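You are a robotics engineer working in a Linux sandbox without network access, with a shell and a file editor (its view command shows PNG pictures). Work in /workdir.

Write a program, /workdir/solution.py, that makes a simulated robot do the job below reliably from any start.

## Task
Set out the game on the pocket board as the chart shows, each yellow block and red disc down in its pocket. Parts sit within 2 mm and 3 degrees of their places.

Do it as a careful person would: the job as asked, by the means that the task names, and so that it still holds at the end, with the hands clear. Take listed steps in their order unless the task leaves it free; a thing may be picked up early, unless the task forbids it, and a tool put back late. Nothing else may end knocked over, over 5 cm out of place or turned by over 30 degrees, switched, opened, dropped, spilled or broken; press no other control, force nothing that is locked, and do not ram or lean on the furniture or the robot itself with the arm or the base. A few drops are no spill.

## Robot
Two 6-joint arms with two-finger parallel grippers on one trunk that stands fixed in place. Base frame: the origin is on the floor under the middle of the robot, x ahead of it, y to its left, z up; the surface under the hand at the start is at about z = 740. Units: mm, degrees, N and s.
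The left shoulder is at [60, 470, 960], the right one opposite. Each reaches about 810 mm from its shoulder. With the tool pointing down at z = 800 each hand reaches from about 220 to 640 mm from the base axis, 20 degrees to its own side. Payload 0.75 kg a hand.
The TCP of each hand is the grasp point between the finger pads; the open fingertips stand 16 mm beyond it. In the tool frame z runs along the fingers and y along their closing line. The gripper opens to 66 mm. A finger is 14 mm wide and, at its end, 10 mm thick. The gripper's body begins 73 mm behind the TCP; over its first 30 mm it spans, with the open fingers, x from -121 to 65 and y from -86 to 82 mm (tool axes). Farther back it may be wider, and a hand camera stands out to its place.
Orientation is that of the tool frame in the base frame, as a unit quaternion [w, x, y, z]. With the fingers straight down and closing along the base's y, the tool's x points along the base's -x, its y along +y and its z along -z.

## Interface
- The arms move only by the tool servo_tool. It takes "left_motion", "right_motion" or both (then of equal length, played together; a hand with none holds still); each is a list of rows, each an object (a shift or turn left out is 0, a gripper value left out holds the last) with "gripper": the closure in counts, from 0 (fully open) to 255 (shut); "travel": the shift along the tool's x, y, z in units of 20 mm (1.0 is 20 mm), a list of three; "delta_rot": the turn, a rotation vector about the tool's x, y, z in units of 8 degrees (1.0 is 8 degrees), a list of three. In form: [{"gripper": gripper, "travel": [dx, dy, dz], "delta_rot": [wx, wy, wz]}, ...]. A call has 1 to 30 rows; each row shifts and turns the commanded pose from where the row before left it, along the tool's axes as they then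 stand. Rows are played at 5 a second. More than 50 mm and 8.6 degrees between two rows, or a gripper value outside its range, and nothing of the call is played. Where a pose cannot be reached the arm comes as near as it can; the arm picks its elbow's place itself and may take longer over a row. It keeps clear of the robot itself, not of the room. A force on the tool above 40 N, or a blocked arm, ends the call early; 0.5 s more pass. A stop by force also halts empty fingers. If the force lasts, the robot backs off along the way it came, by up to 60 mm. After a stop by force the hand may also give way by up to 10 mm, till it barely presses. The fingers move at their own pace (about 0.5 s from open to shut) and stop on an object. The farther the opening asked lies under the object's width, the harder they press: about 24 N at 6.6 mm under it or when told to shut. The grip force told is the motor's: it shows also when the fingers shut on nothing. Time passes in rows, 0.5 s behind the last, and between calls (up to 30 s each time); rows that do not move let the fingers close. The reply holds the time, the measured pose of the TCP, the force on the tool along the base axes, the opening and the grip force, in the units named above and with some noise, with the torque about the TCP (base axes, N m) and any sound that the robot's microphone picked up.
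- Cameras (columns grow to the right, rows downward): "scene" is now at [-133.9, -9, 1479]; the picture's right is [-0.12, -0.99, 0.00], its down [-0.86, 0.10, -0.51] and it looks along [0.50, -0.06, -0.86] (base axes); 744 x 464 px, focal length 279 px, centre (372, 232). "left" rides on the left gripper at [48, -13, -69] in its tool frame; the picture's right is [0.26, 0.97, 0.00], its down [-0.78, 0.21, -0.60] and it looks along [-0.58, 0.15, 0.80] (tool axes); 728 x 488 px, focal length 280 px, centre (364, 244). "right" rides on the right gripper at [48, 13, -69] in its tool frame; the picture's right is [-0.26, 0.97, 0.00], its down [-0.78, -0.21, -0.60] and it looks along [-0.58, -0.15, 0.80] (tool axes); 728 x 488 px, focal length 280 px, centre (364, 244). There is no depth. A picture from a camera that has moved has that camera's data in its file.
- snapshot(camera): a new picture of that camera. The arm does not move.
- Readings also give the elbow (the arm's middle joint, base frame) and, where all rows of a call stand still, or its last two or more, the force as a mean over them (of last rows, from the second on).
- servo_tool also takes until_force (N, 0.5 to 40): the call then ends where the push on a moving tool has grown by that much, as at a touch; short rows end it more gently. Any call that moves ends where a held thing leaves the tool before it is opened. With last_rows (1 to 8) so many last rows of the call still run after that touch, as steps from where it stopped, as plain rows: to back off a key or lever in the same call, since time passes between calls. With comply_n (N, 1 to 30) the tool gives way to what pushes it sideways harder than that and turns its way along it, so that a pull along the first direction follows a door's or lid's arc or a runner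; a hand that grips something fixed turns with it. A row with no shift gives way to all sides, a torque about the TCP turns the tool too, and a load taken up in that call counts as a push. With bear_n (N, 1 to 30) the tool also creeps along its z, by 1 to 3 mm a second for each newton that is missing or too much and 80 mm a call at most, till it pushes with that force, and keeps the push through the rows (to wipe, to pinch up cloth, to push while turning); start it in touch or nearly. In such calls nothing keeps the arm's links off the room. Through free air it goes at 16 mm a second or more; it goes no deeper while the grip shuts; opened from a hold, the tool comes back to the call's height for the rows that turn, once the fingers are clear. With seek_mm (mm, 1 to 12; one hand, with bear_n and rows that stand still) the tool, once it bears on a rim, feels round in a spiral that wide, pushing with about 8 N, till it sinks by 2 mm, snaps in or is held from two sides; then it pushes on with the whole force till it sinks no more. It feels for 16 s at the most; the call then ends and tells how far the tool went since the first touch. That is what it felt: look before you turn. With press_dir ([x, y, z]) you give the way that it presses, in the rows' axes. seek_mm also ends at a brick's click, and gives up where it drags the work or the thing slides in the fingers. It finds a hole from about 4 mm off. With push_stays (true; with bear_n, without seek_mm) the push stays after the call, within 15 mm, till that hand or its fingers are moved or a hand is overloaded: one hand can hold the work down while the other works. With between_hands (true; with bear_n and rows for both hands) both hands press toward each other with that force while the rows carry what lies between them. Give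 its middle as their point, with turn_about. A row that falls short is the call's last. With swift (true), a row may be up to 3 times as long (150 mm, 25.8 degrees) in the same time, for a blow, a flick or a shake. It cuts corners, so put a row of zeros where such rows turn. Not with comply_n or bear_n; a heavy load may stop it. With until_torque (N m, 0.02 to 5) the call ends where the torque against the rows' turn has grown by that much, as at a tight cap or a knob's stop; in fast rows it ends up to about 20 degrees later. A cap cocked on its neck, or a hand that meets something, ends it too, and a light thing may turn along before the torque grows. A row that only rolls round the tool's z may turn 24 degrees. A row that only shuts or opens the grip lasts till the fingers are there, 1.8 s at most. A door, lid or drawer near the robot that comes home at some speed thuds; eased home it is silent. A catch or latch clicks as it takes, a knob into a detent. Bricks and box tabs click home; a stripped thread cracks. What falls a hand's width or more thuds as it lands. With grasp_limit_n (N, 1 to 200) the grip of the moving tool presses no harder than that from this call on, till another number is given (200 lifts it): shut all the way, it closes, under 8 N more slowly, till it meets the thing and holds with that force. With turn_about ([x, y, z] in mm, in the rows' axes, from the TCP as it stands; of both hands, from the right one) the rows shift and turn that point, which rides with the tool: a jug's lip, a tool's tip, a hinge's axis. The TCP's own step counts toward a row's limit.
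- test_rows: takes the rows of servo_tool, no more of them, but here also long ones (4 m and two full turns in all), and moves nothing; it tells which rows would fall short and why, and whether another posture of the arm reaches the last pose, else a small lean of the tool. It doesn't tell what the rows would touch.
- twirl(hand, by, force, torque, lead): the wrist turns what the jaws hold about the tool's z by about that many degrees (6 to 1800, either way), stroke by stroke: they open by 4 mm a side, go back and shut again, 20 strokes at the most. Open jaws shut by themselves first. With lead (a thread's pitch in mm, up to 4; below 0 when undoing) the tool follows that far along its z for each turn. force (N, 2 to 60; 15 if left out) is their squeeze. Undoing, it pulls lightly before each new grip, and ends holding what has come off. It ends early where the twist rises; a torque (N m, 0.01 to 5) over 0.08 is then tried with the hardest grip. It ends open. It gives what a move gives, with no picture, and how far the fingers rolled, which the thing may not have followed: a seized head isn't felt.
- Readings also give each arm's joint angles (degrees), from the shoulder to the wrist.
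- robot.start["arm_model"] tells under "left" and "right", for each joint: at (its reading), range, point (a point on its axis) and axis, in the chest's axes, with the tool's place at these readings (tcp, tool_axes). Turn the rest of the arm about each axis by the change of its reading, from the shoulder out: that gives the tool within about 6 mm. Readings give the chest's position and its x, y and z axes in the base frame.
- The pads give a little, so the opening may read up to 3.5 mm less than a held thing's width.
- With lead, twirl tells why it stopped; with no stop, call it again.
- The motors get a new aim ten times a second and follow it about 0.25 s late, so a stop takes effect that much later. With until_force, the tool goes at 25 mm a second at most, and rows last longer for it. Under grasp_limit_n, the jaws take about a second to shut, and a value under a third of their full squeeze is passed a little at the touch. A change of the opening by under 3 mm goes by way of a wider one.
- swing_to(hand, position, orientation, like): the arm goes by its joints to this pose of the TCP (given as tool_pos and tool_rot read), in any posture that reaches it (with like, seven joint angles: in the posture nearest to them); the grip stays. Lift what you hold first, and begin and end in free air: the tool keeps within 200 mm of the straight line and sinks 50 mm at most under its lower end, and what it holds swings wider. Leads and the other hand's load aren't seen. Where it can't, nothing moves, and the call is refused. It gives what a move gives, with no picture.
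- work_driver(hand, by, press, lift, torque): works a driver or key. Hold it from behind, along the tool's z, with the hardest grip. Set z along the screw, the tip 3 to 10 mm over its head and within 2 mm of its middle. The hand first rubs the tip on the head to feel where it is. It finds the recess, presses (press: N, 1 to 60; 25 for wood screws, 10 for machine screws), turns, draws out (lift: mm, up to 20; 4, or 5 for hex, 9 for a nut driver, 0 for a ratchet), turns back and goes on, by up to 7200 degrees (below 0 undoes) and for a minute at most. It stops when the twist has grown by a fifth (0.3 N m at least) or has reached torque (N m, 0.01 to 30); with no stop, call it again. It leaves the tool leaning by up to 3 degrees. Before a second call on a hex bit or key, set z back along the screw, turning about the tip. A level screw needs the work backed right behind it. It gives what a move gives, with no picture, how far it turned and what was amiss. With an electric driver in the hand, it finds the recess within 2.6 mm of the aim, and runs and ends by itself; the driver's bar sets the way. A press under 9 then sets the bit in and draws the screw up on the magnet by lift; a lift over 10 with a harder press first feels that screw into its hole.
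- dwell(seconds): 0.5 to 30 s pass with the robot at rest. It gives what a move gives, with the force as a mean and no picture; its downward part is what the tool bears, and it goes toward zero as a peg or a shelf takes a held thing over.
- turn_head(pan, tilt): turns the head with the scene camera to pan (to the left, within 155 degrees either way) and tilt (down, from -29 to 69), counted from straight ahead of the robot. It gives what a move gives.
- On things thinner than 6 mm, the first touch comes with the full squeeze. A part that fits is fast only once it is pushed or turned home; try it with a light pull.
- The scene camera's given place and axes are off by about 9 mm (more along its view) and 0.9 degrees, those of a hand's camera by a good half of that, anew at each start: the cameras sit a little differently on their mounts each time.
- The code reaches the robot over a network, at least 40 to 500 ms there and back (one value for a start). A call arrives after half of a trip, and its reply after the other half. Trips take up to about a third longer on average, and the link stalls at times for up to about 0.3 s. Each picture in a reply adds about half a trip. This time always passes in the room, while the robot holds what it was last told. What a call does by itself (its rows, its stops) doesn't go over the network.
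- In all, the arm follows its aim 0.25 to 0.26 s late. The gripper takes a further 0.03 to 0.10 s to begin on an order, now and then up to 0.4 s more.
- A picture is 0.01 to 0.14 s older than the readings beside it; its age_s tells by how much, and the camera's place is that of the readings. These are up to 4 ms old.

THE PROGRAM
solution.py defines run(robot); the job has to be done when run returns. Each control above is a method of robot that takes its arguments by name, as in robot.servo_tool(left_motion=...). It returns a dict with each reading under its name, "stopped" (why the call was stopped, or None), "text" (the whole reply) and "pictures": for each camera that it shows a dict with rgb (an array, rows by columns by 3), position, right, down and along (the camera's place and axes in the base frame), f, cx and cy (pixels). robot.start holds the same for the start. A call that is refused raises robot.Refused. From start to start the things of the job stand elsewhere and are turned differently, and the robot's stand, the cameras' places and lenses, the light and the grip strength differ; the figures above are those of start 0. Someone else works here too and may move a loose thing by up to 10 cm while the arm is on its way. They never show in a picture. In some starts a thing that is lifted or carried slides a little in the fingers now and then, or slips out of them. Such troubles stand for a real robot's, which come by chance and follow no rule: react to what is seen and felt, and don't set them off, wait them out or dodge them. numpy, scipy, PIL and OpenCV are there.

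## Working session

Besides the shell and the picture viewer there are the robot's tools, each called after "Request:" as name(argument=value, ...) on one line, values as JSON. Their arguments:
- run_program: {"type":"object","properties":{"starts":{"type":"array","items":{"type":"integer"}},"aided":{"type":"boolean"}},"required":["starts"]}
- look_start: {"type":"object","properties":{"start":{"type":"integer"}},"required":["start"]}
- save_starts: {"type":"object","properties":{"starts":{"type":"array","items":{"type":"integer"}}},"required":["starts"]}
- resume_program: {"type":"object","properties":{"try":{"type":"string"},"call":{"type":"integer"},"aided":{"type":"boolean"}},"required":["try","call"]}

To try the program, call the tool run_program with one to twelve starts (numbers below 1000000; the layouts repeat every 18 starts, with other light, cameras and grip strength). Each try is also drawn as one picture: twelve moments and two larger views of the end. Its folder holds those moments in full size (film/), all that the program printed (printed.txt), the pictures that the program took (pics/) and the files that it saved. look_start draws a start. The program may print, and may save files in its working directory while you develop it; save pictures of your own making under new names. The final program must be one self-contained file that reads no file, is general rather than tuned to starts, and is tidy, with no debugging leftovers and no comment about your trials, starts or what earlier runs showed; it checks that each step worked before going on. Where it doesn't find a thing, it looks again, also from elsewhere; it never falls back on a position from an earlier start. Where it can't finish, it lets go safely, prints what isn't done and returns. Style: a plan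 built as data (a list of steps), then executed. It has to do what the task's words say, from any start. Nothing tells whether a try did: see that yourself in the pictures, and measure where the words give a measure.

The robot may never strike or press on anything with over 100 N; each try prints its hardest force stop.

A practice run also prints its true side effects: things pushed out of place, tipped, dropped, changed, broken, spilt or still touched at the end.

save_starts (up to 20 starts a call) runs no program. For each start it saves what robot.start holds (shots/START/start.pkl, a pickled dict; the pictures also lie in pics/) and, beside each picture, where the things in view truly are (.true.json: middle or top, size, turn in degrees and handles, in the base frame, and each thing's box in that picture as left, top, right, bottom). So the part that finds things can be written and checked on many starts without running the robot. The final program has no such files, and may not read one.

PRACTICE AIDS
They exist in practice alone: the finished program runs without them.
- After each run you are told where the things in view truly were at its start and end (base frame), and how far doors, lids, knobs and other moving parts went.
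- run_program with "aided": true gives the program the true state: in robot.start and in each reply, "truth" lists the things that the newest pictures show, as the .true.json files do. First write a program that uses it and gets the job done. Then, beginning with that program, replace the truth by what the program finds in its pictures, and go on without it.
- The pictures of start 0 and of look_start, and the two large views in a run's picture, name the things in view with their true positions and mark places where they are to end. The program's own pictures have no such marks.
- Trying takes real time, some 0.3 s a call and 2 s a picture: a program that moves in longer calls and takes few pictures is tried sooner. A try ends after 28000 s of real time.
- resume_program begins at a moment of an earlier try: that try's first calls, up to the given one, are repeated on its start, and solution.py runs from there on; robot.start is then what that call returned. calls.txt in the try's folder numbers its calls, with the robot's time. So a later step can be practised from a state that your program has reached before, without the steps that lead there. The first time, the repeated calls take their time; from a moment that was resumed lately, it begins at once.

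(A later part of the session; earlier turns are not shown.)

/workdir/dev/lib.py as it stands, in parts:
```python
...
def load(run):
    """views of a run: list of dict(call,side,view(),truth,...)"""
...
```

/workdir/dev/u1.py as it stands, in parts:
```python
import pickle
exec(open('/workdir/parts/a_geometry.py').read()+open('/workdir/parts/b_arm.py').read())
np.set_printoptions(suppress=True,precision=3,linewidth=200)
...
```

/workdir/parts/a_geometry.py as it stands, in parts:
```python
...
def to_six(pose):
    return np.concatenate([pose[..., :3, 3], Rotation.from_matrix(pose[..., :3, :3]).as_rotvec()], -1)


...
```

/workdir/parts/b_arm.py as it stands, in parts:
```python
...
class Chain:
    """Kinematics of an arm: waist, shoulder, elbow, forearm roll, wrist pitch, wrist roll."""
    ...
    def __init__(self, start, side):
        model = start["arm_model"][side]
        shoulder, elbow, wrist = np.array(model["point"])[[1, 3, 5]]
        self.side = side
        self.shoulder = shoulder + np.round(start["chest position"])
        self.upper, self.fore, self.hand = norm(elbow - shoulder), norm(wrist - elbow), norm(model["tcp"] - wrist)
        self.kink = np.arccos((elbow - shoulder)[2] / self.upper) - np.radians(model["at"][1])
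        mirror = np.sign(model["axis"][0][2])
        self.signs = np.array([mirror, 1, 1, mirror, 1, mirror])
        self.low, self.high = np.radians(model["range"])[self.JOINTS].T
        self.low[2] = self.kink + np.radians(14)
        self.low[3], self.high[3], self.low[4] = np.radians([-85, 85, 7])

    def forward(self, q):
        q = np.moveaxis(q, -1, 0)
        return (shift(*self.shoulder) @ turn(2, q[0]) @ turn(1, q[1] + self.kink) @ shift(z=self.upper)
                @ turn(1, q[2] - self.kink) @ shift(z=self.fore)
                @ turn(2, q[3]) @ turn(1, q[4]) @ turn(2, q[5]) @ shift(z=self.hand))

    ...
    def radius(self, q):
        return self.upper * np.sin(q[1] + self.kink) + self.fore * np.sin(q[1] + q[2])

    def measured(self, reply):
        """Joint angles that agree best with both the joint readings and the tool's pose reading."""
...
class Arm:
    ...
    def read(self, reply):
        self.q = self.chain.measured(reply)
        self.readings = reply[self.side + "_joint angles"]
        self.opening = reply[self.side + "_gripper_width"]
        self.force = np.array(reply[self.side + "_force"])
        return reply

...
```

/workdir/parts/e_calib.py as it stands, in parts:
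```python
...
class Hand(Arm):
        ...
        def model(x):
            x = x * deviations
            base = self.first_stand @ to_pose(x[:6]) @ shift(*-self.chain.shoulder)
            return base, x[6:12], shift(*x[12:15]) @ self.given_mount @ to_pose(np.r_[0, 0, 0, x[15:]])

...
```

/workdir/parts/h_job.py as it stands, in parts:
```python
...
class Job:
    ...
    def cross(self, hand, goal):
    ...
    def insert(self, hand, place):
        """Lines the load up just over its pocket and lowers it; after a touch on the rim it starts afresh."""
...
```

```bash
cd /workdir/dev; cat lib.py | head -60; cat > sg1.py <<'E'
import sys,glob,pickle,numpy as np
sys.path.insert(0,'.')
np.set_printoptions(suppress=True,precision=2,linewidth=220)
import lib
src=''.join(open(f).read() for f in sorted(glob.glob('/workdir/parts/[ab]_*.py')))
exec(src)
for d in sorted(glob.glob('/workdir/runs/0[23]*/moves.pkl')):
    M=pickle.load(open(d,'rb'))
    if not M or len(M[0])!=8: continue
    log=pickle.load(open(d.replace('moves','log'),'rb'))
    st=log[0]['reply']
    for side in('left','right'):
        ch=Chain(st,side)
        m=[x for x in M if x[0]==side and x[1]]
        if len(m)<10: continue
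        aim,q,way,stretch=[np.array([x[i] for x in m]) for i in(2,3,4,5)]
        r=np.array([ch.radius(x) for x in q])/500-1
        out=[]
        for j in (0,1,2,4):
            ok=stretch[:,j]>np.radians(.6)
            A=np.c_[np.ones(len(r)),r,way[:,j]][ok]; y=np.degrees(aim-q)[ok,j]
            c=np.linalg.lstsq(A,y,rcond=None)[0]
            out.append('%5.2f %5.2f f%.2f (%.2f)'%(*c,np.std(y-A@c)))
        print(d.split('/')[3][:13].ljust(13),side[0],'%3d'%len(m),' | '.join(out))
E
python3 sg1.py
```

```text
import glob,pickle
exec(''.join(open(f).read() for f in sorted(glob.glob('/workdir/parts/[a-y]_*.py'))))
note=print
keep=lambda *a,**k:None
MOVES=[]
np.set_printoptions(suppress=True,precision=2,linewidth=200)
def draw(view,solids=(),points=None,gamma=.7,col=(0,255,0)):
    o=(255*(view.rgb/255.)**gamma).astype('u1').copy()
    for s in solids:
        cs,_=cv2.findContours(view.cover([s]),cv2.RETR_EXTERNAL,cv2.CHAIN_APPROX_NONE); cv2.drawContours(o,cs,-1,col,1)
    if points is not None:
        for u in view.project(points): cv2.circle(o,tuple(np.round(u).astype(int).tolist()),1,(0,0,255),-1)
    return o
def sheet(ims,cols,out='/tmp/o.png',scale=1):
    ims=list(ims); h=max(i.shape[0] for i in ims); w=max(i.shape[1] for i in ims)
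    ims=[np.pad(i,((0,h-i.shape[0]),(0,w-i.shape[1]),(0,0))) for i in ims]
    while len(ims)%cols: ims.append(ims[0]*0)
    o=np.vstack([np.hstack(ims[i:i+cols]) for i in range(0,len(ims),cols)])
    cv2.imwrite(out,cv2.resize(o,None,fx=scale,fy=scale,interpolation=cv2.INTER_AREA if scale<1 else cv2.INTER_CUBIC)[...,::-1])
import json,os
def load(run):
    """views of a run: list of dict(call,side,view(),truth,...)"""
    d=glob.glob(f'/workdir/runs/{run}*')[0]
    L=pickle.load(open(d+'/log.pkl','rb'))
    files=[f for f in sorted(glob.glob(d+'/pics/*.png'),key=lambda f:int(os.path.basename(f).split('_')[0])) if not os.path.basename(f).startswith('000')]
    out=[];k=0
    for i,e in enumerate(L):
        if e['tag']=='view':
            e=dict(e); e['file']=files[k]; k+=1; e['truth']=L[i-1]['reply'].get('truth'); assert e['side'] in e['file'],(e['file'],e['side'])
            out.append(e)
    return out
def view_of(e):
    rgb=cv2.imread(e['file'])[...,::-1].copy(); h,w=rgb.shape[:2]
    return View(dict(rgb=rgb,f=e['f'],cx=w/2,cy=h/2),e['pose'].copy(),fingers_at(e['tool'],e['opening']) if 'tool' in e else ())
def crop(v,piece,edges=True,size=110,z=3):
    c=np.round(v.project(piece.middle)).astype(int)
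    o=(255*(v.rgb/255.)**.7).astype('u1'); y=np.repeat(np.clip(v.colours[piece.kind.colour]*2+30,0,255).astype('u1')[...,None],3,2)
    res=[]
    for im in (o,y):
        im=np.pad(im,((size,size),(size,size),(0,0)))[c[1]:c[1]+2*size,c[0]:c[0]+2*size]
        im=cv2.resize(im,None,fx=z,fy=z,interpolation=cv2.INTER_CUBIC)
        m=Finder(v,piece.kind,[]).edges(piece.pose)
        for u,f in zip(v.project(apply(piece.pose,m[0])),m[2]):
            cv2.circle(im,tuple(np.round((u-c+size+.5)*z).astype(int).tolist()),1,(0,255,0) if f.any() else (255,0,255),-1)
        res.append(im)
    return res

def truths(e,board):
    out=[]
    for t in e['truth'] or []:
        k=BLOCK if t['name']=='glued block' else DISC if t['name']=='thick disc' else None
        if k:
            c=np.array(t['centre'])-[*board,740]
            p=Piece(k,shift(*c)@turn(2,np.radians(t['yaw']))@shift(z=-k.height/2),True); p.tilt=t['tilt']; out.append(p)
    return out
020_start5    l 105  0.05 -0.00 f0.10 (0.10) | -1.02 -1.81 f0.89 (0.28) | -0.88 -1.14 f0.45 (0.54) |  0.28  0.58 f0.19 (0.38)
020_start5    r  94 -0.07  0.40 f0.12 (0.15) | -1.44 -2.13 f0.82 (0.27) | -0.14  0.69 f0.50 (0.33) | -0.04 -0.54 f0.23 (0.27)
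020_start6    l 111  0.04 -0.05 f0.10 (0.11) | -0.99 -1.86 f0.91 (0.25) | -0.70 -0.75 f0.46 (0.31) |  0.03  0.04 f0.19 (0.25)
020_start6    r  74  0.05 -0.09 f0.12 (0.12) | -1.20 -1.96 f0.82 (0.25) | -0.46 -0.14 f0.39 (0.31) |  0.11 -0.03 f0.18 (0.27)
021_start110  l  85 -0.03 -0.01 f0.11 (0.08) | -0.84 -1.64 f0.92 (0.21) | -0.85 -0.98 f0.40 (0.31) |  0.05  0.33 f0.15 (0.24)
021_start110  r 129 -0.01 -0.08 f0.08 (0.11) | -1.11 -1.61 f0.84 (0.22) | -0.34 -0.38 f0.39 (0.29) | -0.08  0.35 f0.18 (0.25)
021_start111  l  31 -0.03  0.26 f0.09 (0.18) | -1.04 -1.81 f0.91 (0.25) | -0.43 -0.64 f0.42 (0.50) | -0.16  0.09 f0.15 (0.37)
021_start111  r 207 -0.04  0.00 f0.09 (0.13) | -0.96 -1.11 f0.73 (0.23) | -0.70 -0.59 f0.35 (0.31) |  0.12  0.37 f0.23 (0.24)
021_start115  l 102 -0.04 -0.13 f0.16 (0.11) | -1.12 -1.70 f0.95 (0.28) | -0.39 -0.54 f0.38 (0.43) | -0.17  0.18 f0.20 (0.24)
021_start115  r  81 -0.10 -0.16 f0.13 (0.13) | -1.20 -1.69 f0.73 (0.24) | -0.47 -0.16 f0.41 (0.34) | -0.03  0.07 f0.23 (0.30)
021_start116  l  88 -0.00 -0.22 f0.17 (0.10) | -1.59 -2.75 f0.96 (0.20) |  0.10  1.09 f0.38 (0.30) | -0.20 -0.84 f0.11 (0.24)
021_start116  r  95 -0.06 -0.09 f0.15 (0.11) | -1.28 -2.08 f0.83 (0.19) | -0.29  0.34 f0.42 (0.25) | -0.04 -0.25 f0.16 (0.28)
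021_start117  l  58 -0.05 -0.10 f0.12 (0.10) | -1.11 -2.34 f0.97 (0.23) | -0.86 -0.80 f0.37 (0.38) |  0.35  0.59 f0.21 (0.32)
021_start117  r 105 -0.03  0.01 f0.10 (0.12) | -1.10 -1.43 f0.78 (0.21) | -0.62 -0.37 f0.42 (0.30) |  0.23  0.20 f0.22 (0.29)
021_start118  l  83 -0.04 -0.08 f0.12 (0.11) | -1.44 -3.00 f0.97 (0.26) |  0.23  1.20 f0.37 (0.44) | -0.46 -0.79 f0.23 (0.31)
021_start118  r  85  0.02 -0.09 f0.11 (0.08) | -1.24 -1.75 f0.85 (0.18) | -0.43 -0.01 f0.41 (0.20) |  0.06 -0.03 f0.19 (0.27)
023_start119  l  60  0.08 -0.12 f0.12 (0.12) | -1.21 -2.30 f0.92 (0.23) | -0.40  0.05 f0.46 (0.36) | -0.08  0.01 f0.14 (0.28)
023_start119  r 211 -0.01  0.12 f0.11 (0.11) | -1.19 -1.68 f0.86 (0.27) | -0.49 -0.18 f0.42 (0.36) |  0.03 -0.02 f0.22 (0.25)
023_start120  l 180 -0.06  0.06 f0.12 (0.14) | -1.14 -1.72 f0.87 (0.27) | -0.45 -0.32 f0.29 (0.38) | -0.06 -0.06 f0.22 (0.29)
023_start120  r 133 -0.00 -0.10 f0.12 (0.16) | -1.22 -1.85 f0.87 (0.24) | -0.62 -0.21 f0.45 (0.46) |  0.16  0.31 f0.19 (0.32)
023_start121  l 500  0.01 -0.08 f0.11 (0.16) | -1.08 -1.83 f0.86 (0.25) | -0.42 -0.19 f0.44 (0.34) | -0.18  0.22 f0.22 (0.30)
023_start121  r 245  0.02 -0.05 f0.09 (0.17) | -1.03 -1.38 f0.77 (0.33) | -0.71 -0.51 f0.32 (0.44) |  0.10  0.32 f0.16 (0.29)
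023_start122  l  46 -0.08  0.22 f0.13 (0.08) | -1.25 -2.26 f0.95 (0.19) | -0.28  0.37 f0.38 (0.32) | -0.07 -0.53 f0.17 (0.26)
023_start122  r 225  0.03 -0.03 f0.11 (0.10) | -1.20 -1.70 f0.85 (0.24) | -0.44 -0.06 f0.45 (0.30) | -0.00  0.09 f0.20 (0.26)
024_start119  l  86  0.03 -0.07 f0.12 (0.12) | -1.20 -1.99 f0.87 (0.23) | -0.40 -0.12 f0.35 (0.34) | -0.07 -0.22 f0.08 (0.26)
024_start119  r 325  0.04  0.07 f0.12 (0.16) | -1.19 -1.73 f0.85 (0.22) | -0.45 -0.11 f0.43 (0.32) | -0.01  0.03 f0.21 (0.28)
024_start121  l 135  0.03  0.06 f0.11 (0.14) | -1.11 -2.09 f0.90 (0.24) | -0.41 -0.08 f0.36 (0.31) | -0.11 -0.01 f0.19 (0.27)
024_start121  r 185 -0.08  0.19 f0.12 (0.13) | -1.36 -2.17 f0.88 (0.28) | -0.06  0.75 f0.37 (0.47) | -0.19 -0.38 f0.17 (0.32)
024_start123  l 192  0.03 -0.05 f0.11 (0.13) | -1.07 -1.67 f0.78 (0.29) | -0.33 -0.23 f0.40 (0.31) | -0.21  0.26 f0.16 (0.31)
024_start123  r 219  0.04  0.06 f0.10 (0.13) | -1.19 -1.90 f0.93 (0.26) | -0.55 -0.37 f0.37 (0.37) |  0.08  0.21 f0.23 (0.25)
024_start124  l 126  0.05 -0.00 f0.10 (0.13) | -1.13 -1.97 f0.82 (0.26) | -0.42 -0.32 f0.34 (0.41) |  0.02  0.18 f0.15 (0.26)
024_start124  r 184 -0.09  0.16 f0.09 (0.11) | -1.39 -1.86 f0.79 (0.29) | -0.32  0.08 f0.38 (0.30) |  0.03 -0.14 f0.20 (0.24)
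025_start125  l 110 -0.05  0.11 f0.15 (0.11) | -1.32 -2.12 f0.93 (0.25) | -0.19  0.31 f0.30 (0.32) | -0.18 -0.34 f0.16 (0.26)
025_start125  r  70  0.05  0.08 f0.18 (0.11) | -1.54 -2.13 f0.83 (0.25) |  0.13  0.48 f0.39 (0.37) | -0.27 -0.12 f0.20 (0.25)
025_start126  l  71  0.18 -0.45 f0.16 (0.17) | -1.34 -2.50 f0.94 (0.27) | -0.08  0.41 f0.49 (0.42) | -0.42 -0.09 f0.23 (0.33)
025_start126  r 110  0.08 -0.01 f0.14 (0.15) | -1.15 -1.28 f0.69 (0.26) | -0.27 -0.17 f0.39 (0.29) | -0.14  0.09 f0.22 (0.28)
025_start137  l  77 -0.04 -0.30 f0.11 (0.10) | -1.59 -2.61 f0.92 (0.28) | -0.04  1.02 f0.38 (0.36) | -0.12 -0.73 f0.13 (0.28)
025_start137  r  97 -0.10  0.32 f0.11 (0.12) | -1.22 -1.90 f0.83 (0.22) | -0.31  0.04 f0.39 (0.26) | -0.21 -0.01 f0.21 (0.29)
025_start138  l 107 -0.03  0.09 f0.14 (0.13) | -1.31 -2.03 f0.92 (0.30) | -0.33 -0.05 f0.33 (0.42) | -0.03 -0.08 f0.21 (0.31)
025_start138  r 114  0.06 -0.24 f0.11 (0.15) | -1.21 -2.04 f0.87 (0.24) | -0.79 -0.00 f0.47 (0.39) |  0.29 -0.18 f0.18 (0.34)
025_start139  l  73  0.04 -0.25 f0.12 (0.10) | -1.40 -2.38 f0.90 (0.23) | -0.44  0.01 f0.36 (0.26) | -0.06  0.03 f0.18 (0.22)
025_start139  r 190  0.06  0.03 f0.09 (0.13) | -1.12 -1.62 f0.83 (0.22) | -0.60 -0.50 f0.35 (0.29) |  0.11  0.38 f0.19 (0.29)
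025_start140  l  25 -0.02  0.03 f0.16 (0.10) | -1.25 -2.70 f0.96 (0.20) | -0.37  0.11 f0.29 (0.33) | -0.29 -0.43 f0.15 (0.30)
025_start140  r 140  0.09  0.01 f0.11 (0.10) | -1.12 -1.34 f0.81 (0.21) | -0.50 -0.40 f0.42 (0.34) |  0.01  0.08 f0.20 (0.27)
027_start1014 l 102 -0.09  0.19 f0.09 (0.17) | -1.02 -1.38 f0.88 (0.27) | -0.63 -0.99 f0.41 (0.40) |  0.11  0.49 f0.19 (0.29)
027_start1014 r  99 -0.03  0.17 f0.13 (0.11) | -1.18 -2.10 f0.87 (0.22) | -0.54 -0.31 f0.41 (0.28) | -0.02 -0.05 f0.13 (0.24)
027_start1015 l 101 -0.03 -0.10 f0.16 (0.11) | -1.10 -2.03 f0.96 (0.24) | -0.53 -0.10 f0.47 (0.38) | -0.11 -0.16 f0.22 (0.31)
027_start1015 r  68 -0.10 -0.01 f0.12 (0.10) | -1.26 -1.81 f0.78 (0.21) | -0.42 -0.04 f0.37 (0.21) |  0.06 -0.14 f0.17 (0.22)
029_start2004 l 120 -0.02 -0.01 f0.10 (0.13) | -1.07 -1.77 f0.90 (0.27) | -0.61 -0.36 f0.48 (0.42) |  0.08  0.09 f0.23 (0.29)
029_start2004 r  98  0.12  0.14 f0.16 (0.14) | -1.53 -2.01 f0.83 (0.27) | -0.09  0.44 f0.42 (0.39) | -0.14 -0.38 f0.15 (0.27)
030_start1021 l  81 -0.13  0.29 f0.09 (0.13) | -1.34 -2.23 f0.93 (0.20) | -0.14  0.72 f0.33 (0.36) | -0.06 -0.44 f0.16 (0.35)
030_start1021 r 153  0.01  0.03 f0.10 (0.10) | -1.22 -1.95 f0.85 (0.24) | -0.47 -0.10 f0.31 (0.38) |  0.07 -0.02 f0.16 (0.29)
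030_start2004 l 130 -0.03 -0.13 f0.12 (0.13) | -1.35 -2.17 f0.87 (0.29) | -0.12  0.40 f0.46 (0.42) | -0.09 -0.30 f0.24 (0.32)
030_start2004 r  79  0.08  0.14 f0.11 (0.14) | -1.06 -1.69 f0.88 (0.28) | -0.85 -0.95 f0.50 (0.42) |  0.22  0.43 f0.22 (0.31)
032_start3009 r  12 -0.21 -0.72 f-0.08 (0.10) | -3.82 -1.10 f0.62 (0.28) |  3.97  4.23 f0.27 (0.47) | -2.71 -0.57 f0.10 (0.39)
```

```bash
cd /workdir/dev; cat > sg2.py <<'E'
import sys,glob,pickle,numpy as np
sys.path.insert(0,'.')
np.set_printoptions(suppress=True,precision=1,linewidth=220)
src=''.join(open(f).read() for f in sorted(glob.glob('/workdir/parts/[ab]_*.py')))
exec(src)
d=glob.glob('/workdir/runs/%s*'%sys.argv[1])[0]
M=pickle.load(open(d+'/moves.pkl','rb')); log=pickle.load(open(d+'/log.pkl','rb')); st=log[0]['reply']
for side in sys.argv[2].split(','):
    ch=Chain(st,side)
    print(side,'start q',np.degrees(ch.measured(st)),ch.forward(ch.measured(st))[:3,3])
    for m in [x for x in M if x[0]==side][:int(sys.argv[3])]:
        A,Q=ch.forward(m[2]),ch.forward(m[3])
        print(m[1],'q',np.degrees(m[3]),'lead',np.degrees(m[2]-m[3]),'at',Q[:3,3].round(),'d',A[:3,3]-Q[:3,3],np.degrees(to_six(A@inv(Q))[3:]))
if len(sys.argv)>4:
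  for e in log:
    if e['tag'] in('servo_tool','swing_to') and 26<e['call']<48:
        r=e['reply']; print(e['call'],e['tag'],r['time_s'],r['right_tool_pos'],r['right_joint angles'],e['kw'].get('position'),[k for k in r if not k.startswith(('left','right','chest','head','time','truth'))] if e['call']<30 else '')
E
python3 sg2.py 032_start3009 left,right 20 1; sed -n 27,50p ../runs/032_start3009/calls.txt | cut -c1-250
```

```text
left start q [-65.4  42.7  45.9   0.1  92.6 -65. ] [286.3 -23.7 948.1]
False q [-65.4  42.7  45.9   0.1  92.3 -65. ] lead [-0.  -0.5  0.3 -0.1 -0.1 -0. ] at [287. -24. 948.] d [-0.4  0.2  2.8] [-0.3 -0.1 -0. ]
True q [-16.4 -19.9 112.8  -0.2  87.9 -16.1] lead [ 0.2 -0.7 -0.3  0.   0.2  0.2] at [ 300.  398. 1047.] d [-0.6  1.3  4.5] [-0.2 -0.7  0.1]
True q [-62.1  36.3  66.9 -10.9  59.2 -15.2] lead [ 0.  -0.2 -1.6 -0.1  0.3  0.2] at [302. -57. 911.] d [ 2.7 -5.3 11.4] [-1.3 -0.6 -0.2]
True q [-53.4  35.3  95.1 -71.1  27.3 115.6] lead [-0.2 -1.8 -0.  -0.2 -0.1 -0.1] at [328. -37. 839.] d [ 1.2 -4.  18.6] [-1.6 -0.9  0.2]
True q [-79.4  58.4  34.6  28.1  75.6 108.9] lead [-0.1 -0.1 -1.6  0.3  0.4  0.1] at [ 265. -130.  878.] d [ 1.3 -4.  11.5] [-1.3 -0.6  0.1]
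True q [-68.3  39.2  70.6   7.2  41.3 165.9] lead [ 0.  -2.  -0.1 -0.1 -0.2 -0. ] at [303. -95. 879.] d [ 1.3 -3.6 23.3] [-2.3 -0.8  0. ]
True q [ -71.5   52.7   41.3   10.6   67.7 -163.9] lead [-0.2 -0.2 -1.5  0.1  0.6 -0.3] at [ 294. -123.  887.] d [-0.4 -3.9 11.1] [-1.1 -0.3  0.2]
True q [-46.   54.5  54.8 -47.7  65.9  91.5] lead [ 0.1 -2.2  0.1 -0.5 -0.2  0.1] at [379. -54. 844.] d [ 3.3 -3.5 23.8] [-1.9 -1.4  0.3]
True q [-16.4 -19.3 111.2   0.5  89.2 -18.4] lead [ 0.  -1.1 -0.8  0.1  0.2 -0.5] at [ 303.  400. 1053.] d [0.4 0.2 9.1] [-0.4 -1.6  0.5]
right start q [ 17.5 -18.3 120.2  -0.1  81.7  17.3] [ 326.2 -386.5 1004.5]
False q [ 17.4 -18.3 120.1  -0.   81.7  17.2] lead [ 0.1  0.  -0.3 -0.1 -0.   0.1] at [ 327. -386. 1005.] d [1.2 0.4 1.1] [-0.  -0.3  0. ]
True q [ 16.1 -23.2 116.7  -0.   90.7  16. ] lead [ 0.1 -4.1  2.6  0.2 -2.6 -0. ] at [ 307. -399. 1047.] d [-6.9 -0.8  4.7] [ 1.3 -3.9  0.1]
True q [ 67.1  -7.1 129.  -22.   47.7  18.5] lead [-0.2 -2.6  2.6 -0.7 -2.8 -0.1] at [ 249. -165.  915.] d [-1.4 -3.6  4.6] [ 2.4 -1.1  1.2]
True q [  41.4   54.5   37.7    9.4  118.5 -133.7] lead [-0.2 -3.2  4.  -0.  -2.5 -0.3] at [ 408. -125.  871.] d [ 0.4 -1.2  9.3] [ 1.2 -1.2 -0.4]
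True q [  14.1    8.8  141.5   69.6   51.1 -136.5] lead [ 0.3 -4.1  2.3  1.1 -1.9  0.5] at [ 317. -255.  837.] d [-1.5 -1.8 12.5] [-0.4 -2.3 -1.9]
False q [  14.1    8.7  141.7   69.4   50.9 -136.3] lead [ 0.2 -3.3  2.   0.7 -1.7  0.1] at [ 316. -256.  836.] d [-2.5 -2.4  8.6] [-0.6 -2.  -1.2]
True q [ 16.4 -22.8 116.3  -1.7  93.7  15.4] lead [ 0.2 -3.9  1.7 -0.4 -2.4  0.4] at [ 300. -405. 1048.] d [-4.2 -1.6  7.7] [ 0.9 -4.5 -0.1]
True q [ 64.6  -8.9 130.2 -21.2  49.5  13. ] lead [-0.  -2.8  2.5 -0.3 -2.7 -0.2] at [ 256. -185.  918.] d [-2.9 -2.8  5.5] [ 2.6 -1.   1.2]
True q [  26.9   58.8   40.    30.1  117.6 -135.9] lead [-0.3 -4.1  5.8 -0.1 -3.3 -1.1] at [ 447. -174.  847.] d [-1.1 -0.7  9.8] [ 1.  -1.4 -1.1]
False q [  26.9   59.    38.9   30.2  117.9 -135.9] lead [-0.1 -4.3  5.6 -0.2 -3.4 -0.5] at [ 449. -173.  850.] d [-0.7  0.8 11.4] [ 0.7 -1.7 -1.4]
True q [ 16.4 -22.7 116.4  -1.4  93.2  15.6] lead [ 0.1 -3.8  2.3 -0.1 -2.2  0.2] at [ 301. -404. 1047.] d [-6.7 -1.9  4.8] [ 0.9 -3.6 -0.1]
True q [ 64.7  -8.7 129.6 -20.4  50.5  12.6] lead [-0.1 -2.9  2.7 -1.  -3.3  0.1] at [ 254. -184.  919.] d [-1.2 -2.7  5.3] [ 2.8 -1.6  1.4]
True q [  26.9   57.6   42.3   29.6  116.3 -136.6] lead [-0.3 -2.9  3.7  0.3 -2.3 -0.4] at [ 446. -175.  847.] d [0.1 0.3 8.4] [ 0.9 -1.1 -1.2]
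True q [  11.6    9.4  140.6   70.6   52.  -160.4] lead [ 0.4 -3.8  2.5  1.6 -2.1 -0.3] at [ 331. -263.  840.] d [-2.1 -1.6 10.6] [-0.5 -2.4 -1.8]
False q [  11.5    9.3  140.8   70.1   52.  -160.6] lead [ 0.3 -3.1  2.1  1.2 -2.  -0.1] at [ 329. -264.  838.] d [-1.9 -2.1  7.9] [-0.6 -1.8 -1.7]
True q [ 16.3 -22.5 115.5  -0.7  93.5  14.5] lead [ 0.1 -3.9  1.9 -0.1 -2.3  0.2] at [ 303. -401. 1051.] d [-4.9 -1.4  7.2] [ 1.1 -4.2 -0.1]
27 servo_tool 76.6 [298.9, -400.8, 1047.3] [16.1, -20.2, 0.0, 113.1, 0.1, 88.0, 16.0] None ['stopped']
29 servo_tool 83.5 [298.9, -400.8, 1047.3] [16.1, -20.2, 0.0, 113.1, 0.1, 88.0, 16.0] None ['stopped']
30 servo_tool 87.2 [246.0, -170.1, 917.7] [67.0, -2.9, 0.0, 124.9, -22.4, 45.2, 18.5] None 
32 servo_tool 94.7 [386.8, -134.3, 878.4] [43.8, 46.6, 0.0, 55.7, 4.8, 102.6, -117.1] None 
33 servo_tool 96.8 [405.6, -127.1, 873.6] [41.3, 57.9, 0.0, 36.7, 9.2, 115.0, -133.9] None 
35 servo_tool 103.7 [312.9, -257.8, 841.9] [14.4, 12.8, 0.0, 137.0, 70.7, 49.1, -136.6] None 
36 servo_tool 105.1 [311.9, -258.9, 841.0] [14.4, 12.7, 0.0, 137.2, 70.4, 48.9, -136.4] None 
37 servo_tool 106.4 [311.7, -258.9, 840.9] [14.4, 12.7, 0.0, 137.3, 70.4, 48.9, -136.4] None 
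38 swing_to 107.5 [314.2, -256.9, 833.1] [14.1, 15.8, 0.0, 135.2, 69.4, 50.7, -136.5] [318.4068460961393, -255.47138551175973, 836.5074741984844] 
39 servo_tool 114.2 [297.4, -390.5, 1020.3] [13.6, -15.4, 0.0, 114.5, 6.1, 88.0, -4.3] None 
40 servo_tool 116.4 [294.5, -407.1, 1047.9] [16.4, -19.2, 0.0, 112.2, -1.7, 91.2, 15.4] None 
42 servo_tool 120.5 [253.4, -190.1, 920.7] [64.5, -4.8, 0.0, 126.2, -21.6, 47.0, 13.1] None 
44 servo_tool 128.2 [419.7, -179.0, 858.5] [29.7, 50.3, 0.0, 57.2, 22.6, 103.4, -121.9] None 
45 servo_tool 130.4 [444.4, -175.6, 849.7] [26.7, 62.2, 0.0, 39.0, 29.7, 114.4, -136.6] None 
46 servo_tool 131.8 [446.1, -174.9, 852.1] [26.7, 62.4, 0.0, 38.2, 29.8, 114.7, -136.5] None 
47 servo_tool 133.2 [446.6, -174.6, 852.5] [26.7, 62.4, 0.0, 38.0, 29.8, 114.7, -136.5] None 
27 76.6 s servo_tool
28 76.9 s snapshot
29 83.5 s servo_tool
30 87.2 s servo_tool
31 87.4 s snapshot
32 94.7 s servo_tool
33 96.8 s servo_tool
34 97.1 s snapshot
35 103.7 s servo_tool
36 105.1 s servo_tool
37 106.4 s servo_tool
38 107.5 s swing_to
39 114.2 s servo_tool
40 116.4 s servo_tool
41 116.7 s snapshot
42 120.5 s servo_tool
43 120.8 s snapshot
44 128.2 s servo_tool
45 130.4 s servo_tool
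46 131.8 s servo_tool
47 133.2 s servo_tool
48 134.2 s swing_to
49 141.0 s servo_tool
50 143.2 s servo_tool
```

```bash
cd /workdir/dev; cat > sg3.py <<'E'
import sys,glob,pickle,numpy as np
sys.path.insert(0,'.')
np.set_printoptions(suppress=True,precision=2,linewidth=220)
src=''.join(open(f).read() for f in sorted(glob.glob('/workdir/parts/[ab]_*.py')))
exec(src)
S={}
for d in sorted(glob.glob('/workdir/runs/0[23]*/log.pkl')):
    S[d.split('/')[3]]=pickle.load(open(d,'rb'))[0]['reply']
for d in sorted(glob.glob('/workdir/shots/*/start.pkl')):
    S['shot'+d.split('/')[3]]=pickle.load(open(d,'rb'))
rows=[]
for k,st in S.items():
    if 'arm_model' not in st: continue
    for side in('left','right'):
        ch=Chain(st,side); m=st['arm_model'][side]
        sh,el,wr=np.array(m['point'])[[1,3,5]]; v=el-sh
        signed=np.degrees(np.arctan2(np.cross([0,0,1],v)@m['axis'][1],v[2]))
        q=ch.measured(st); raw=np.radians(st[side+'_joint angles'])[ch.JOINTS]*ch.signs
        rows.append([np.degrees(ch.kink),signed-m['at'][1],signed,ch.upper,ch.fore,ch.hand,np.degrees(abs(q-raw).max()),norm(ch.forward(q)[:3,3]-st[side+'_tool_pos']),*ch.shoulder,*ch.signs[:1]])
        if abs(rows[-1][0]-rows[-1][1])>.02 or signed<8: print(k,side,np.array(rows[-1]))
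rows=np.array(rows); print(len(rows)); print(rows.min(0)); print(rows.max(0)); print(np.median(rows,0)); print(np.percentile(rows,95,axis=0))
print(S['032_start3009']['arm_model']['right'])
E
python3 sg3.py
```

```text
021_start111 right [  11.23   11.23    0.8   305.83  299.96  199.81    0.06    0.03   60.   -470.    960.      1.  ]
021_start117 right [  11.22   11.22    0.49  305.81  300.04  199.72    0.06    0.04   60.   -470.    960.      1.  ]
025_start140 right [  11.23   11.23    6.77  305.83  299.97  199.72    0.06    0.06   60.   -470.    960.      1.  ]
032_start3009 right [  17.95   11.23   -3.36  305.83  299.94  199.71    3.92    5.7    60.   -470.    960.      1.  ]
shot14 right [  11.23   11.23    6.59  305.82  300.03  199.72    0.04    0.04   60.   -470.    960.      1.  ]
shot9 right [  11.23   11.23    7.51  305.82  299.95  199.72    0.06    0.04   60.   -470.    960.      1.  ]
98
[  11.21   11.21   -3.36  305.79  299.92  199.71    0.02    0.01   60.   -470.    960.     -1.  ]
[ 17.95  11.24  56.5  305.92 300.1  199.83   3.92   5.7   60.   470.   960.     1.  ]
[ 11.23  11.23  26.08 305.85 300.01 199.73   0.05   0.04  60.     0.   960.     0.  ]
[ 11.24  11.24  52.12 305.89 300.09 199.83   0.07   0.09  60.   470.   960.     1.  ]
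{'at': [17.46, -14.59, 0.0, 116.25, -0.08, 79.05, 17.3], 'range': [[-175.0, 175.0], [-104.0, 70.0], [0.0, 0.0], [2.0, 178.0], [-175.0, 175.0], [-105.0, 126.0], [-175.0, 175.0]], 'point': [[60.0, -470.0, -48.0], [60.0, -470.0, 0.0], [60.0, -470.0, 0.0], [42.9, -475.4, 305.3], [229.7, -416.6, 264.9], [323.1, -387.2, 244.7], [321.9, -387.7, 140.0]], 'axis': [[0.0, 0.0, 1.0], [-0.3001, 0.9539, 0.0], [0.0, 0.0, 0.0], [-0.3001, 0.9539, 0.0], [0.9342, 0.2939, -0.2021], [-0.3003, 0.9538, -0.0013], [-0.0115, -0.005, -0.9999]], 'slides': [False, False, False, False, False, False, False], 'tcp': [320.9, -388.2, 45.0], 'tool_axes': [[-0.9999, -0.0022, 0.0107], [-0.0023, 1.0, -0.0049], [-0.0107, -0.005, -0.9999]]}
```

```bash
cd /workdir; python3 - <<'E'
p='parts/b_arm.py'; s=open(p).read()
old='''        self.kink = np.arccos((elbow - shoulder)[2] / self.upper) - np.radians(model["at"][1])
'''
new='''        outward = np.cross(model["axis"][1], [0, 0, 1])
        self.kink = np.arctan2((elbow - shoulder) @ outward, (elbow - shoulder)[2]) - np.radians(model["at"][1])
'''
assert old in s; open(p,'w').write(s.replace(old,new))
E
cd dev; python3 sg3.py | tail -12 | cut -c1-200 | head -11; ls ../shots | tr '\n' ' '; df -h /workdir | tail -1
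```

```text
021_start111 right [  11.23   11.23    0.8   305.83  299.96  199.81    0.06    0.03   60.   -470.    960.      1.  ]
021_start117 right [  11.22   11.22    0.49  305.81  300.04  199.72    0.06    0.04   60.   -470.    960.      1.  ]
025_start140 right [  11.23   11.23    6.77  305.83  299.97  199.72    0.06    0.06   60.   -470.    960.      1.  ]
032_start3009 right [  11.23   11.23   -3.36  305.83  299.94  199.71    0.06    0.04   60.   -470.    960.      1.  ]
shot14 right [  11.23   11.23    6.59  305.82  300.03  199.72    0.04    0.04   60.   -470.    960.      1.  ]
shot9 right [  11.23   11.23    7.51  305.82  299.95  199.72    0.06    0.04   60.   -470.    960.      1.  ]
98
[  11.21   11.21   -3.36  305.79  299.92  199.71    0.02    0.01   60.   -470.    960.     -1.  ]
[ 11.24  11.24  56.5  305.92 300.1  199.83   0.08   0.12  60.   470.   960.     1.  ]
[ 11.23  11.23  26.08 305.85 300.01 199.73   0.05   0.04  60.     0.   960.     0.  ]
[ 11.24  11.24  52.12 305.89 300.09 199.83   0.07   0.09  60.   470.   960.     1.  ]
0 1 10 11 12 13 14 15 16 17 2 22 3 4 40 5 58 6 7 8 9 /dev/vda        252G  5.6G   76G   7% /
```

Request:
save_starts(starts=[5000,5001,5002,5003,5004,5005,5006,5007,5008,5009,5010,5011,5012,5013,5014,5015,5016,5017,5018,5019])

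```text
shots/5000: start.pkl, pics/000_scene.true.json, pics/000_right.true.json, pics/000_left.true.json
shots/5001: start.pkl, pics/000_scene.true.json, pics/000_right.true.json, pics/000_left.true.json
shots/5002: start.pkl, pics/000_scene.true.json, pics/000_right.true.json, pics/000_left.true.json
shots/5003: start.pkl, pics/000_scene.true.json, pics/000_right.true.json, pics/000_left.true.json
shots/5004: start.pkl, pics/000_scene.true.json, pics/000_right.true.json, pics/000_left.true.json
shots/5005: start.pkl, pics/000_scene.true.json, pics/000_right.true.json, pics/000_left.true.json
shots/5006: start.pkl, pics/000_scene.true.json, pics/000_right.true.json, pics/000_left.true.json
shots/5007: start.pkl, pics/000_scene.true.json, pics/000_right.true.json, pics/000_left.true.json
shots/5008: start.pkl, pics/000_scene.true.json, pics/000_right.true.json, pics/000_left.true.json
shots/5009: start.pkl, pics/000_scene.true.json, pics/000_right.true.json, pics/000_left.true.json
shots/5010: start.pkl, pics/000_scene.true.json, pics/000_right.true.json, pics/000_left.true.json
shots/5011: start.pkl, pics/000_scene.true.json, pics/000_right.true.json, pics/000_left.true.json
shots/5012: start.pkl, pics/000_scene.true.json, pics/000_right.true.json, pics/000_left.true.json
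shots/5013: start.pkl, pics/000_scene.true.json, pics/000_right.true.json, pics/000_left.true.json
shots/5014: start.pkl, pics/000_scene.true.json, pics/000_right.true.json, pics/000_left.true.json
shots/5015: start.pkl, pics/000_scene.true.json, pics/000_right.true.json, pics/000_left.true.json
shots/5016: start.pkl, pics/000_scene.true.json, pics/000_right.true.json, pics/000_left.true.json
shots/5017: start.pkl, pics/000_scene.true.json, pics/000_right.true.json, pics/000_left.true.json
shots/5018: start.pkl, pics/000_scene.true.json, pics/000_right.true.json, pics/000_left.true.json
shots/5019: start.pkl, pics/000_scene.true.json, pics/000_right.true.json, pics/000_left.true.json
```

Request:
save_starts(starts=[5020,5021,5022,5023,5024,5025,5026,5027,5028,5029,5030,5031,5032,5033,5034,5035,5036,5037,5038,5039])

```text
shots/5020: start.pkl, pics/000_scene.true.json, pics/000_right.true.json, pics/000_left.true.json
shots/5021: start.pkl, pics/000_scene.true.json, pics/000_right.true.json, pics/000_left.true.json
shots/5022: start.pkl, pics/000_scene.true.json, pics/000_right.true.json, pics/000_left.true.json
shots/5023: start.pkl, pics/000_scene.true.json, pics/000_right.true.json, pics/000_left.true.json
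shots/5024: start.pkl, pics/000_scene.true.json, pics/000_right.true.json, pics/000_left.true.json
shots/5025: start.pkl, pics/000_scene.true.json, pics/000_right.true.json, pics/000_left.true.json
shots/5026: start.pkl, pics/000_scene.true.json, pics/000_right.true.json, pics/000_left.true.json
shots/5027: start.pkl, pics/000_scene.true.json, pics/000_right.true.json, pics/000_left.true.json
shots/5028: start.pkl, pics/000_scene.true.json, pics/000_right.true.json, pics/000_left.true.json
shots/5029: start.pkl, pics/000_scene.true.json, pics/000_right.true.json, pics/000_left.true.json
shots/5030: start.pkl, pics/000_scene.true.json, pics/000_right.true.json, pics/000_left.true.json
shots/5031: start.pkl, pics/000_scene.true.json, pics/000_right.true.json, pics/000_left.true.json
shots/5032: start.pkl, pics/000_scene.true.json, pics/000_right.true.json, pics/000_left.true.json
shots/5033: start.pkl, pics/000_scene.true.json, pics/000_right.true.json, pics/000_left.true.json
shots/5034: start.pkl, pics/000_scene.true.json, pics/000_right.true.json, pics/000_left.true.json
shots/5035: start.pkl, pics/000_scene.true.json, pics/000_right.true.json, pics/000_left.true.json
shots/5036: start.pkl, pics/000_scene.true.json, pics/000_right.true.json, pics/000_left.true.json
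shots/5037: start.pkl, pics/000_scene.true.json, pics/000_right.true.json, pics/000_left.true.json
shots/5038: start.pkl, pics/000_scene.true.json, pics/000_right.true.json, pics/000_left.true.json
shots/5039: start.pkl, pics/000_scene.true.json, pics/000_right.true.json, pics/000_left.true.json
```

Request:
save_starts(starts=[5040,5041,5042,5043,5044,5045,5046,5047,5048,5049,5050,5051,5052,5053,5054,5055,5056,5057,5058,5059])

```text
shots/5040: start.pkl, pics/000_scene.true.json, pics/000_right.true.json, pics/000_left.true.json
shots/5041: start.pkl, pics/000_scene.true.json, pics/000_right.true.json, pics/000_left.true.json
shots/5042: start.pkl, pics/000_scene.true.json, pics/000_right.true.json, pics/000_left.true.json
shots/5043: start.pkl, pics/000_scene.true.json, pics/000_right.true.json, pics/000_left.true.json
shots/5044: start.pkl, pics/000_scene.true.json, pics/000_right.true.json, pics/000_left.true.json
shots/5045: start.pkl, pics/000_scene.true.json, pics/000_right.true.json, pics/000_left.true.json
shots/5046: start.pkl, pics/000_scene.true.json, pics/000_right.true.json, pics/000_left.true.json
shots/5047: start.pkl, pics/000_scene.true.json, pics/000_right.true.json, pics/000_left.true.json
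shots/5048: start.pkl, pics/000_scene.true.json, pics/000_right.true.json, pics/000_left.true.json
shots/5049: start.pkl, pics/000_scene.true.json, pics/000_right.true.json, pics/000_left.true.json
shots/5050: start.pkl, pics/000_scene.true.json, pics/000_right.true.json, pics/000_left.true.json
shots/5051: start.pkl, pics/000_scene.true.json, pics/000_right.true.json, pics/000_left.true.json
shots/5052: start.pkl, pics/000_scene.true.json, pics/000_right.true.json, pics/000_left.true.json
shots/5053: start.pkl, pics/000_scene.true.json, pics/000_right.true.json, pics/000_left.true.json
shots/5054: start.pkl, pics/000_scene.true.json, pics/000_right.true.json, pics/000_left.true.json
shots/5055: start.pkl, pics/000_scene.true.json, pics/000_right.true.json, pics/000_left.true.json
shots/5056: start.pkl, pics/000_scene.true.json, pics/000_right.true.json, pics/000_left.true.json
shots/5057: start.pkl, pics/000_scene.true.json, pics/000_right.true.json, pics/000_left.true.json
shots/5058: start.pkl, pics/000_scene.true.json, pics/000_right.true.json, pics/000_left.true.json
shots/5059: start.pkl, pics/000_scene.true.json, pics/000_right.true.json, pics/000_left.true.json
```

Request:
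save_starts(starts=[5060,5061,5062,5063,5064,5065,5066,5067,5068,5069,5070,5071,5072,5073,5074,5075,5076,5077,5078,5079])

```text
shots/5060: start.pkl, pics/000_scene.true.json, pics/000_right.true.json, pics/000_left.true.json
shots/5061: start.pkl, pics/000_scene.true.json, pics/000_right.true.json, pics/000_left.true.json
shots/5062: start.pkl, pics/000_scene.true.json, pics/000_right.true.json, pics/000_left.true.json
shots/5063: start.pkl, pics/000_scene.true.json, pics/000_right.true.json, pics/000_left.true.json
shots/5064: start.pkl, pics/000_scene.true.json, pics/000_right.true.json, pics/000_left.true.json
shots/5065: start.pkl, pics/000_scene.true.json, pics/000_right.true.json, pics/000_left.true.json
shots/5066: start.pkl, pics/000_scene.true.json, pics/000_right.true.json, pics/000_left.true.json
shots/5067: start.pkl, pics/000_scene.true.json, pics/000_right.true.json, pics/000_left.true.json
shots/5068: start.pkl, pics/000_scene.true.json, pics/000_right.true.json, pics/000_left.true.json
shots/5069: start.pkl, pics/000_scene.true.json, pics/000_right.true.json, pics/000_left.true.json
shots/5070: start.pkl, pics/000_scene.true.json, pics/000_right.true.json, pics/000_left.true.json
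shots/5071: start.pkl, pics/000_scene.true.json, pics/000_right.true.json, pics/000_left.true.json
shots/5072: start.pkl, pics/000_scene.true.json, pics/000_right.true.json, pics/000_left.true.json
shots/5073: start.pkl, pics/000_scene.true.json, pics/000_right.true.json, pics/000_left.true.json
shots/5074: start.pkl, pics/000_scene.true.json, pics/000_right.true.json, pics/000_left.true.json
shots/5075: start.pkl, pics/000_scene.true.json, pics/000_right.true.json, pics/000_left.true.json
shots/5076: start.pkl, pics/000_scene.true.json, pics/000_right.true.json, pics/000_left.true.json
shots/5077: start.pkl, pics/000_scene.true.json, pics/000_right.true.json, pics/000_left.true.json
shots/5078: start.pkl, pics/000_scene.true.json, pics/000_right.true.json, pics/000_left.true.json
shots/5079: start.pkl, pics/000_scene.true.json, pics/000_right.true.json, pics/000_left.true.json
```

```bash
cd /workdir; cat parts/c_shapes.py | sed -n 1,200p; cat shots/5000/pics/000_scene.true.json | head -c 1500
```

```text
# ---------------------------------------------------------------- shapes

class Solid:
    """A convex body."""

    def __init__(self, corners):
        self.corners = np.asarray(corners, float)
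        self.planes = np.unique(ConvexHull(self.corners).equations.round(5), axis=0)

    def cuts(self, eye, points, grow=0.0, beyond=False):
        """Whether the solid lies on the way from the eye to each point (with beyond: anywhere on that ray)."""
        outside = self.planes[:, :3] @ eye + self.planes[:, 3] - grow
        rate = (points - eye) @ self.planes[:, :3].T
        at = -outside / np.where(rate == 0, 1e-9, rate)
        enter = np.where(rate < 0, at, 0).max(1)
        leave = np.where(rate >= 0, at, np.inf).min(1)
        return enter < np.minimum(leave, np.inf if beyond else 1)

    def distance(self, points):
        return (points @ self.planes[:, :3].T + self.planes[:, 3]).max(-1)


class Prism(Solid):
    """An upright prism, with points along its edges and the two faces that meet at each."""

    def __init__(self, outline, bottom, top):
        outline = np.asarray(outline, float)
        super().__init__([(x, y, z) for z in (bottom, top) for x, y in outline])
        up, samples = np.array([0, 0, 1.0]), []
        ring = np.c_[outline, np.zeros(len(outline))]
        sides = np.cross(np.roll(ring, -1, 0) - ring, up)
        sides /= norm(sides, axis=1)[:, None]
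        for k, (a, b) in enumerate(zip(ring, np.roll(ring, -1, 0))):
            for start, end, faces in ((a + top * up, b + top * up, (sides[k], up)),
                                      (a + bottom * up, b + bottom * up, (sides[k], -up)),
                                      (a + bottom * up, a + top * up, (sides[k], sides[k - 1]))):
                count = int(norm(end - start) / 1.2) + 1
                samples += [(start + (end - start) * (i + 0.5) / count, (end - start) / norm(end - start), *faces)
                            for i in range(count)]
        self.points, self.tangents, self.first, self.second = np.swapaxes(np.array(samples), 0, 1)


class Studs(Solid):
    """The hull of a brick's studs. Its edges show only where they touch the top of a stud."""

    def __init__(self, rows, columns, bottom):
        half, up, samples = 4 * np.array([rows, columns]) - 1.6, np.array([0, 0, 1.0]), []
        super().__init__(list(product((-half[0], half[0]), (-half[1], half[1]), (bottom, bottom + 1.7))))
        for axis, side in product((0, 1), (-1, 1)):
            along, out = np.eye(3)[axis], side * np.eye(3)[1 - axis]
            samples += [((stud + aside) * along + half[1 - axis] * out + (bottom + 1.7) * up, along, out, up)
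                        for stud in np.arange(2.4 - half[axis], half[axis], 8) for aside in (-0.4, 0, 0.4)]
        self.points, self.tangents, self.first, self.second = np.swapaxes(np.array(samples), 0, 1)


def box(half_x, half_y, bottom, top):
    return Prism([(half_x, half_y), (-half_x, half_y), (-half_x, -half_y), (half_x, -half_y)], bottom, top)


def cylinder(radius, bottom, top, sides):
    angles = np.arange(sides) * 2 * np.pi / sides
    return Prism(radius * np.c_[np.cos(angles), np.sin(angles)], bottom, top)


@dataclass(eq=False)
class Kind:
    """A sort of piece. Its origin is the middle of its underside."""
    name: str
    colour: str
    parts: list       # the solids it is made of
    studs: list       # the solids round its rows of studs
    hull: list        # coarser solids for keeping clear of it
    height: float
    mouth: float      # height of its pocket's rim
    seat: float       # height of its pocket's floor
    widths: tuple     # its width between the fingers, for each of the evenly spaced headings it can be held at
    tips: float       # height of the fingertips over its underside when it is held
    tolerance: float  # how far off its pocket's middle it may be before it is lowered
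    halo: float       # up to what share of its colour the things next to it reflect
    swell: tuple      # by how many pixels its outline looks too large, and the deviation of that
    stances: list     # the poses in which it can rest on a level surface

    @property
    def corners(self):
        return np.vstack([solid.corners for solid in self.hull])


DISC = Kind("red disc", "red", parts=[cylinder(24.5, 0, 12, 64)], studs=[], hull=[cylinder(24.8, 0, 12, 20)],
            height=12.0, mouth=BOARD_TOP, seat=9.0, widths=(49.0,) * 24, tips=5.0, tolerance=1.2,
            halo=0.45, swell=(0.15, 0.1),
            stances=[np.eye(4), shift(z=12) @ turn(0, np.radians(30)), shift(0, 6, 24.5) @ turn(0, np.pi / 2)])
BLOCK = Kind("yellow block", "yellow", parts=[box(15.9, 15.9, 0, 9.6), box(15.9, 7.9, 9.6, 38.4)],
             studs=[box(14.4, 14.4, 9.6, 11.3), Studs(4, 2, 38.4)],
             hull=[box(15.9, 15.9, 0, 11.3), box(15.9, 7.9, 0, 40.1)],
             height=38.4, mouth=9.0, seat=4.0, widths=(15.8, 31.8) * 2, tips=15.5, tolerance=0.75,
             halo=0.2, swell=(-0.1, 0.1),
             stances=[np.eye(4), shift(0, 19, 15.9) @ turn(0, np.pi / 2) @ turn(2, np.pi / 2),
                      shift(0, 19, 17.9) @ turn(0, np.radians(105.5)), shift(z=40.1) @ turn(0, np.pi)])
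KINDS = (DISC, BLOCK)
UNKNOWN_SHAPE = cylinder(30, 0, 42, 12)
BOARD_SHAPE = box(BOARD_HALF, BOARD_HALF, 0, BOARD_TOP)
BOARD_CORE = box(BOARD_HALF, BOARD_HALF, 0, BOARD_TOP - 1.5)
ROBOT_STAND = Solid(list(product((-400, 192), (-700, 700), (0, 833))))


def seat_pose(kind, cell):
    return shift(PITCH * cell[0], PITCH * cell[1], kind.seat)


def over_board(pose):
    return abs(pose[:2, 3]).max() < BOARD_HALF


@dataclass(eq=False)
class Piece:
    """A piece, or a patch of its colour that may be one. It is known while its measured pose is trusted."""
    kind: Kind
    pose: np.ndarray
    known: bool = False
    promise: float = 1.0  # 1 once a hand's camera has measured it
    written_off: bool = False

    @property
    def middle(self):
        return apply(self.pose, np.array([0, 0, self.kind.height / 2]))

    @property
    def supported(self):
        lowest = min(apply(self.pose, part.corners)[:, 2].min() for part in self.kind.parts)
        return -4 < lowest < (30 if over_board(self.pose) else 10)

    @property
    def toppled(self):
        return tilt_of(self.pose) > np.radians(14)

    def gap_to(self, point):
        return norm(self.middle[:2] - point[:2])

    def solids(self):
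        return [(solid, self.pose) for solid in self.kind.parts + self.kind.studs]

    def hull(self):
        return [(solid, self.pose) for solid in (self.kind.hull if self.promise == 1 else [UNKNOWN_SHAPE])]

    def sits_in(self, cell):
        off = inv(seat_pose(self.kind, cell)) @ self.pose
        square = self.kind is DISC or abs(wrapped(yaw_of(off), np.pi / 2)) < np.radians(3)
        return square and norm(off[:2, 3]) < 2 and abs(off[2, 3]) < 2 and tilt_of(off) < np.radians(3.5)


# Sections through a finger: height over the tip, from and to along the tool's x, thickness.
FINGER_SECTIONS = np.array([(0, -0.8, 8.8, 1.8), (30, -11.7, 14.7, 15.2),
                            (48, -18.3, 22.0, 30.0), (70, -26.0, 27.0, 42.0)])


def finger_solids(side):
    """A finger in tool axes, with its pad at y = 0."""
    rings = [[(x, side * y, 16 - h) for x in (back, front) for y in (-0.25 + 0.06 * h, thick)]
             for h, back, front, thick in FINGER_SECTIONS]
    return [Solid(a + b) for a, b in zip(rings, rings[1:])]


FINGERS = {side: finger_solids(side) for side in (-1, 1)}


def fingers_at(tool, opening):
    return [(solid, tool @ shift(y=side * opening / 2)) for side in FINGERS for solid in FINGERS[side]]


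def finger_points():
    """Points round the left finger, whose tip is blunter than it looks."""
    points = []
    for h in (0, 6, 12, 20, 28, 38, 48):
        back, front, thick = (np.interp(h, FINGER_SECTIONS[:, 0], FINGER_SECTIONS[:, k]) for k in (1, 2, 3))
        points += product(np.linspace(min(back, -3), max(front, 11), 3), (0, max(thick, 10)), [16 - h])
    return np.array(points)


FINGER_POINTS = finger_points()
BODY_POINTS = np.array([*product((48, 66), (-38, -13, 13, 38), (-68, -100)),
                        *product((-35, 0, 35), np.linspace(-86, 86, 9), [-68]),
                        *product((-60, -90, -121), (-30, 0, 30), [-73]),
                        *product((-50, 50), (-50, 0, 50), (-130, -190))], float)


def gripper_points(tools, openings):
    """Points of the fingers and of the gripper's body, for many tool poses at once."""
    left = FINGER_POINTS + np.multiply.outer(openings, [0, 0.5, 0])[..., None, :]
    return apply(tools, np.concatenate([left, left * [1, -1, 1]], -2)), apply(tools, BODY_POINTS)
{"time_s": 0.0, "things": [{"name": "glued block", "centre": [591.0, -143.0, 759.0], "size": [32.0, 32.0, 38.0], "yaw": -85.0, "tilt": 0, "foot_top_z": [740.0, 778.0], "box": [312, 175, 329, 195]}, {"name": "thick disc", "centre": [499.0, -332.0, 746.0], "size": [49.0, 49.0, 12.0], "yaw": 154.0, "tilt": 0, "foot_top_z": [740.0, 752.0], "box": [390, 182, 409, 198]}, {"name": "glued block", "centre": [416.0, -404.0, 759.0], "size": [32.0, 32.0, 38.0], "yaw": -113.0, "tilt": 0, "foot_top_z": [740.0, 778.0], "box": [431, 193, 447, 210]}, {"name": "glued block", "centre": [598.0, -321.0, 759.0], "size": [32.0, 32.0, 38.0], "yaw": -161.0, "tilt": 0, "foot_top_z": [740.0, 778.0], "box": [373, 154, 389, 174]}, {"name": "thick disc", "centre": [346.0, -311.0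, 746.0], "size": [49.0, 49.0, 12.0], "yaw": -115.0, "tilt": 0, "foot_top_z": [740.0, 752.0], "box": [407, 226, 428, 245]}, {"name": "thick disc", "centre": [357.0, 6.0, 746.0], "size": [49.0, 49.0, 12.0], "yaw": 3.0, "tilt": 0, "foot_top_z": [740.0, 752.0], "box": [277, 266, 300, 287]}, {"name": "thick disc", "centre": [568.0, 2.0, 746.0], "size": [49.0, 49.0, 12.0], "yaw": 3.0, "tilt": 0, "foot_top_z": [740.0, 752.0], "box": [259, 201, 279, 219]}, {"name": "glued block", "centre": [502.0, 26.0, 759.0], "size": [32.0, 32.0, 38.0], "yaw": -10.0, "tilt": 0, "foot_top_z": [740.0, 778.0], "box": [258, 218, 273, 239]}, {"name": "glued block", "centre": [316.0, 117.0, 759.0], "size": [32.0, 32.0, 38.0], "yaw": 22.0, "tilt": 0, "foot_top
```

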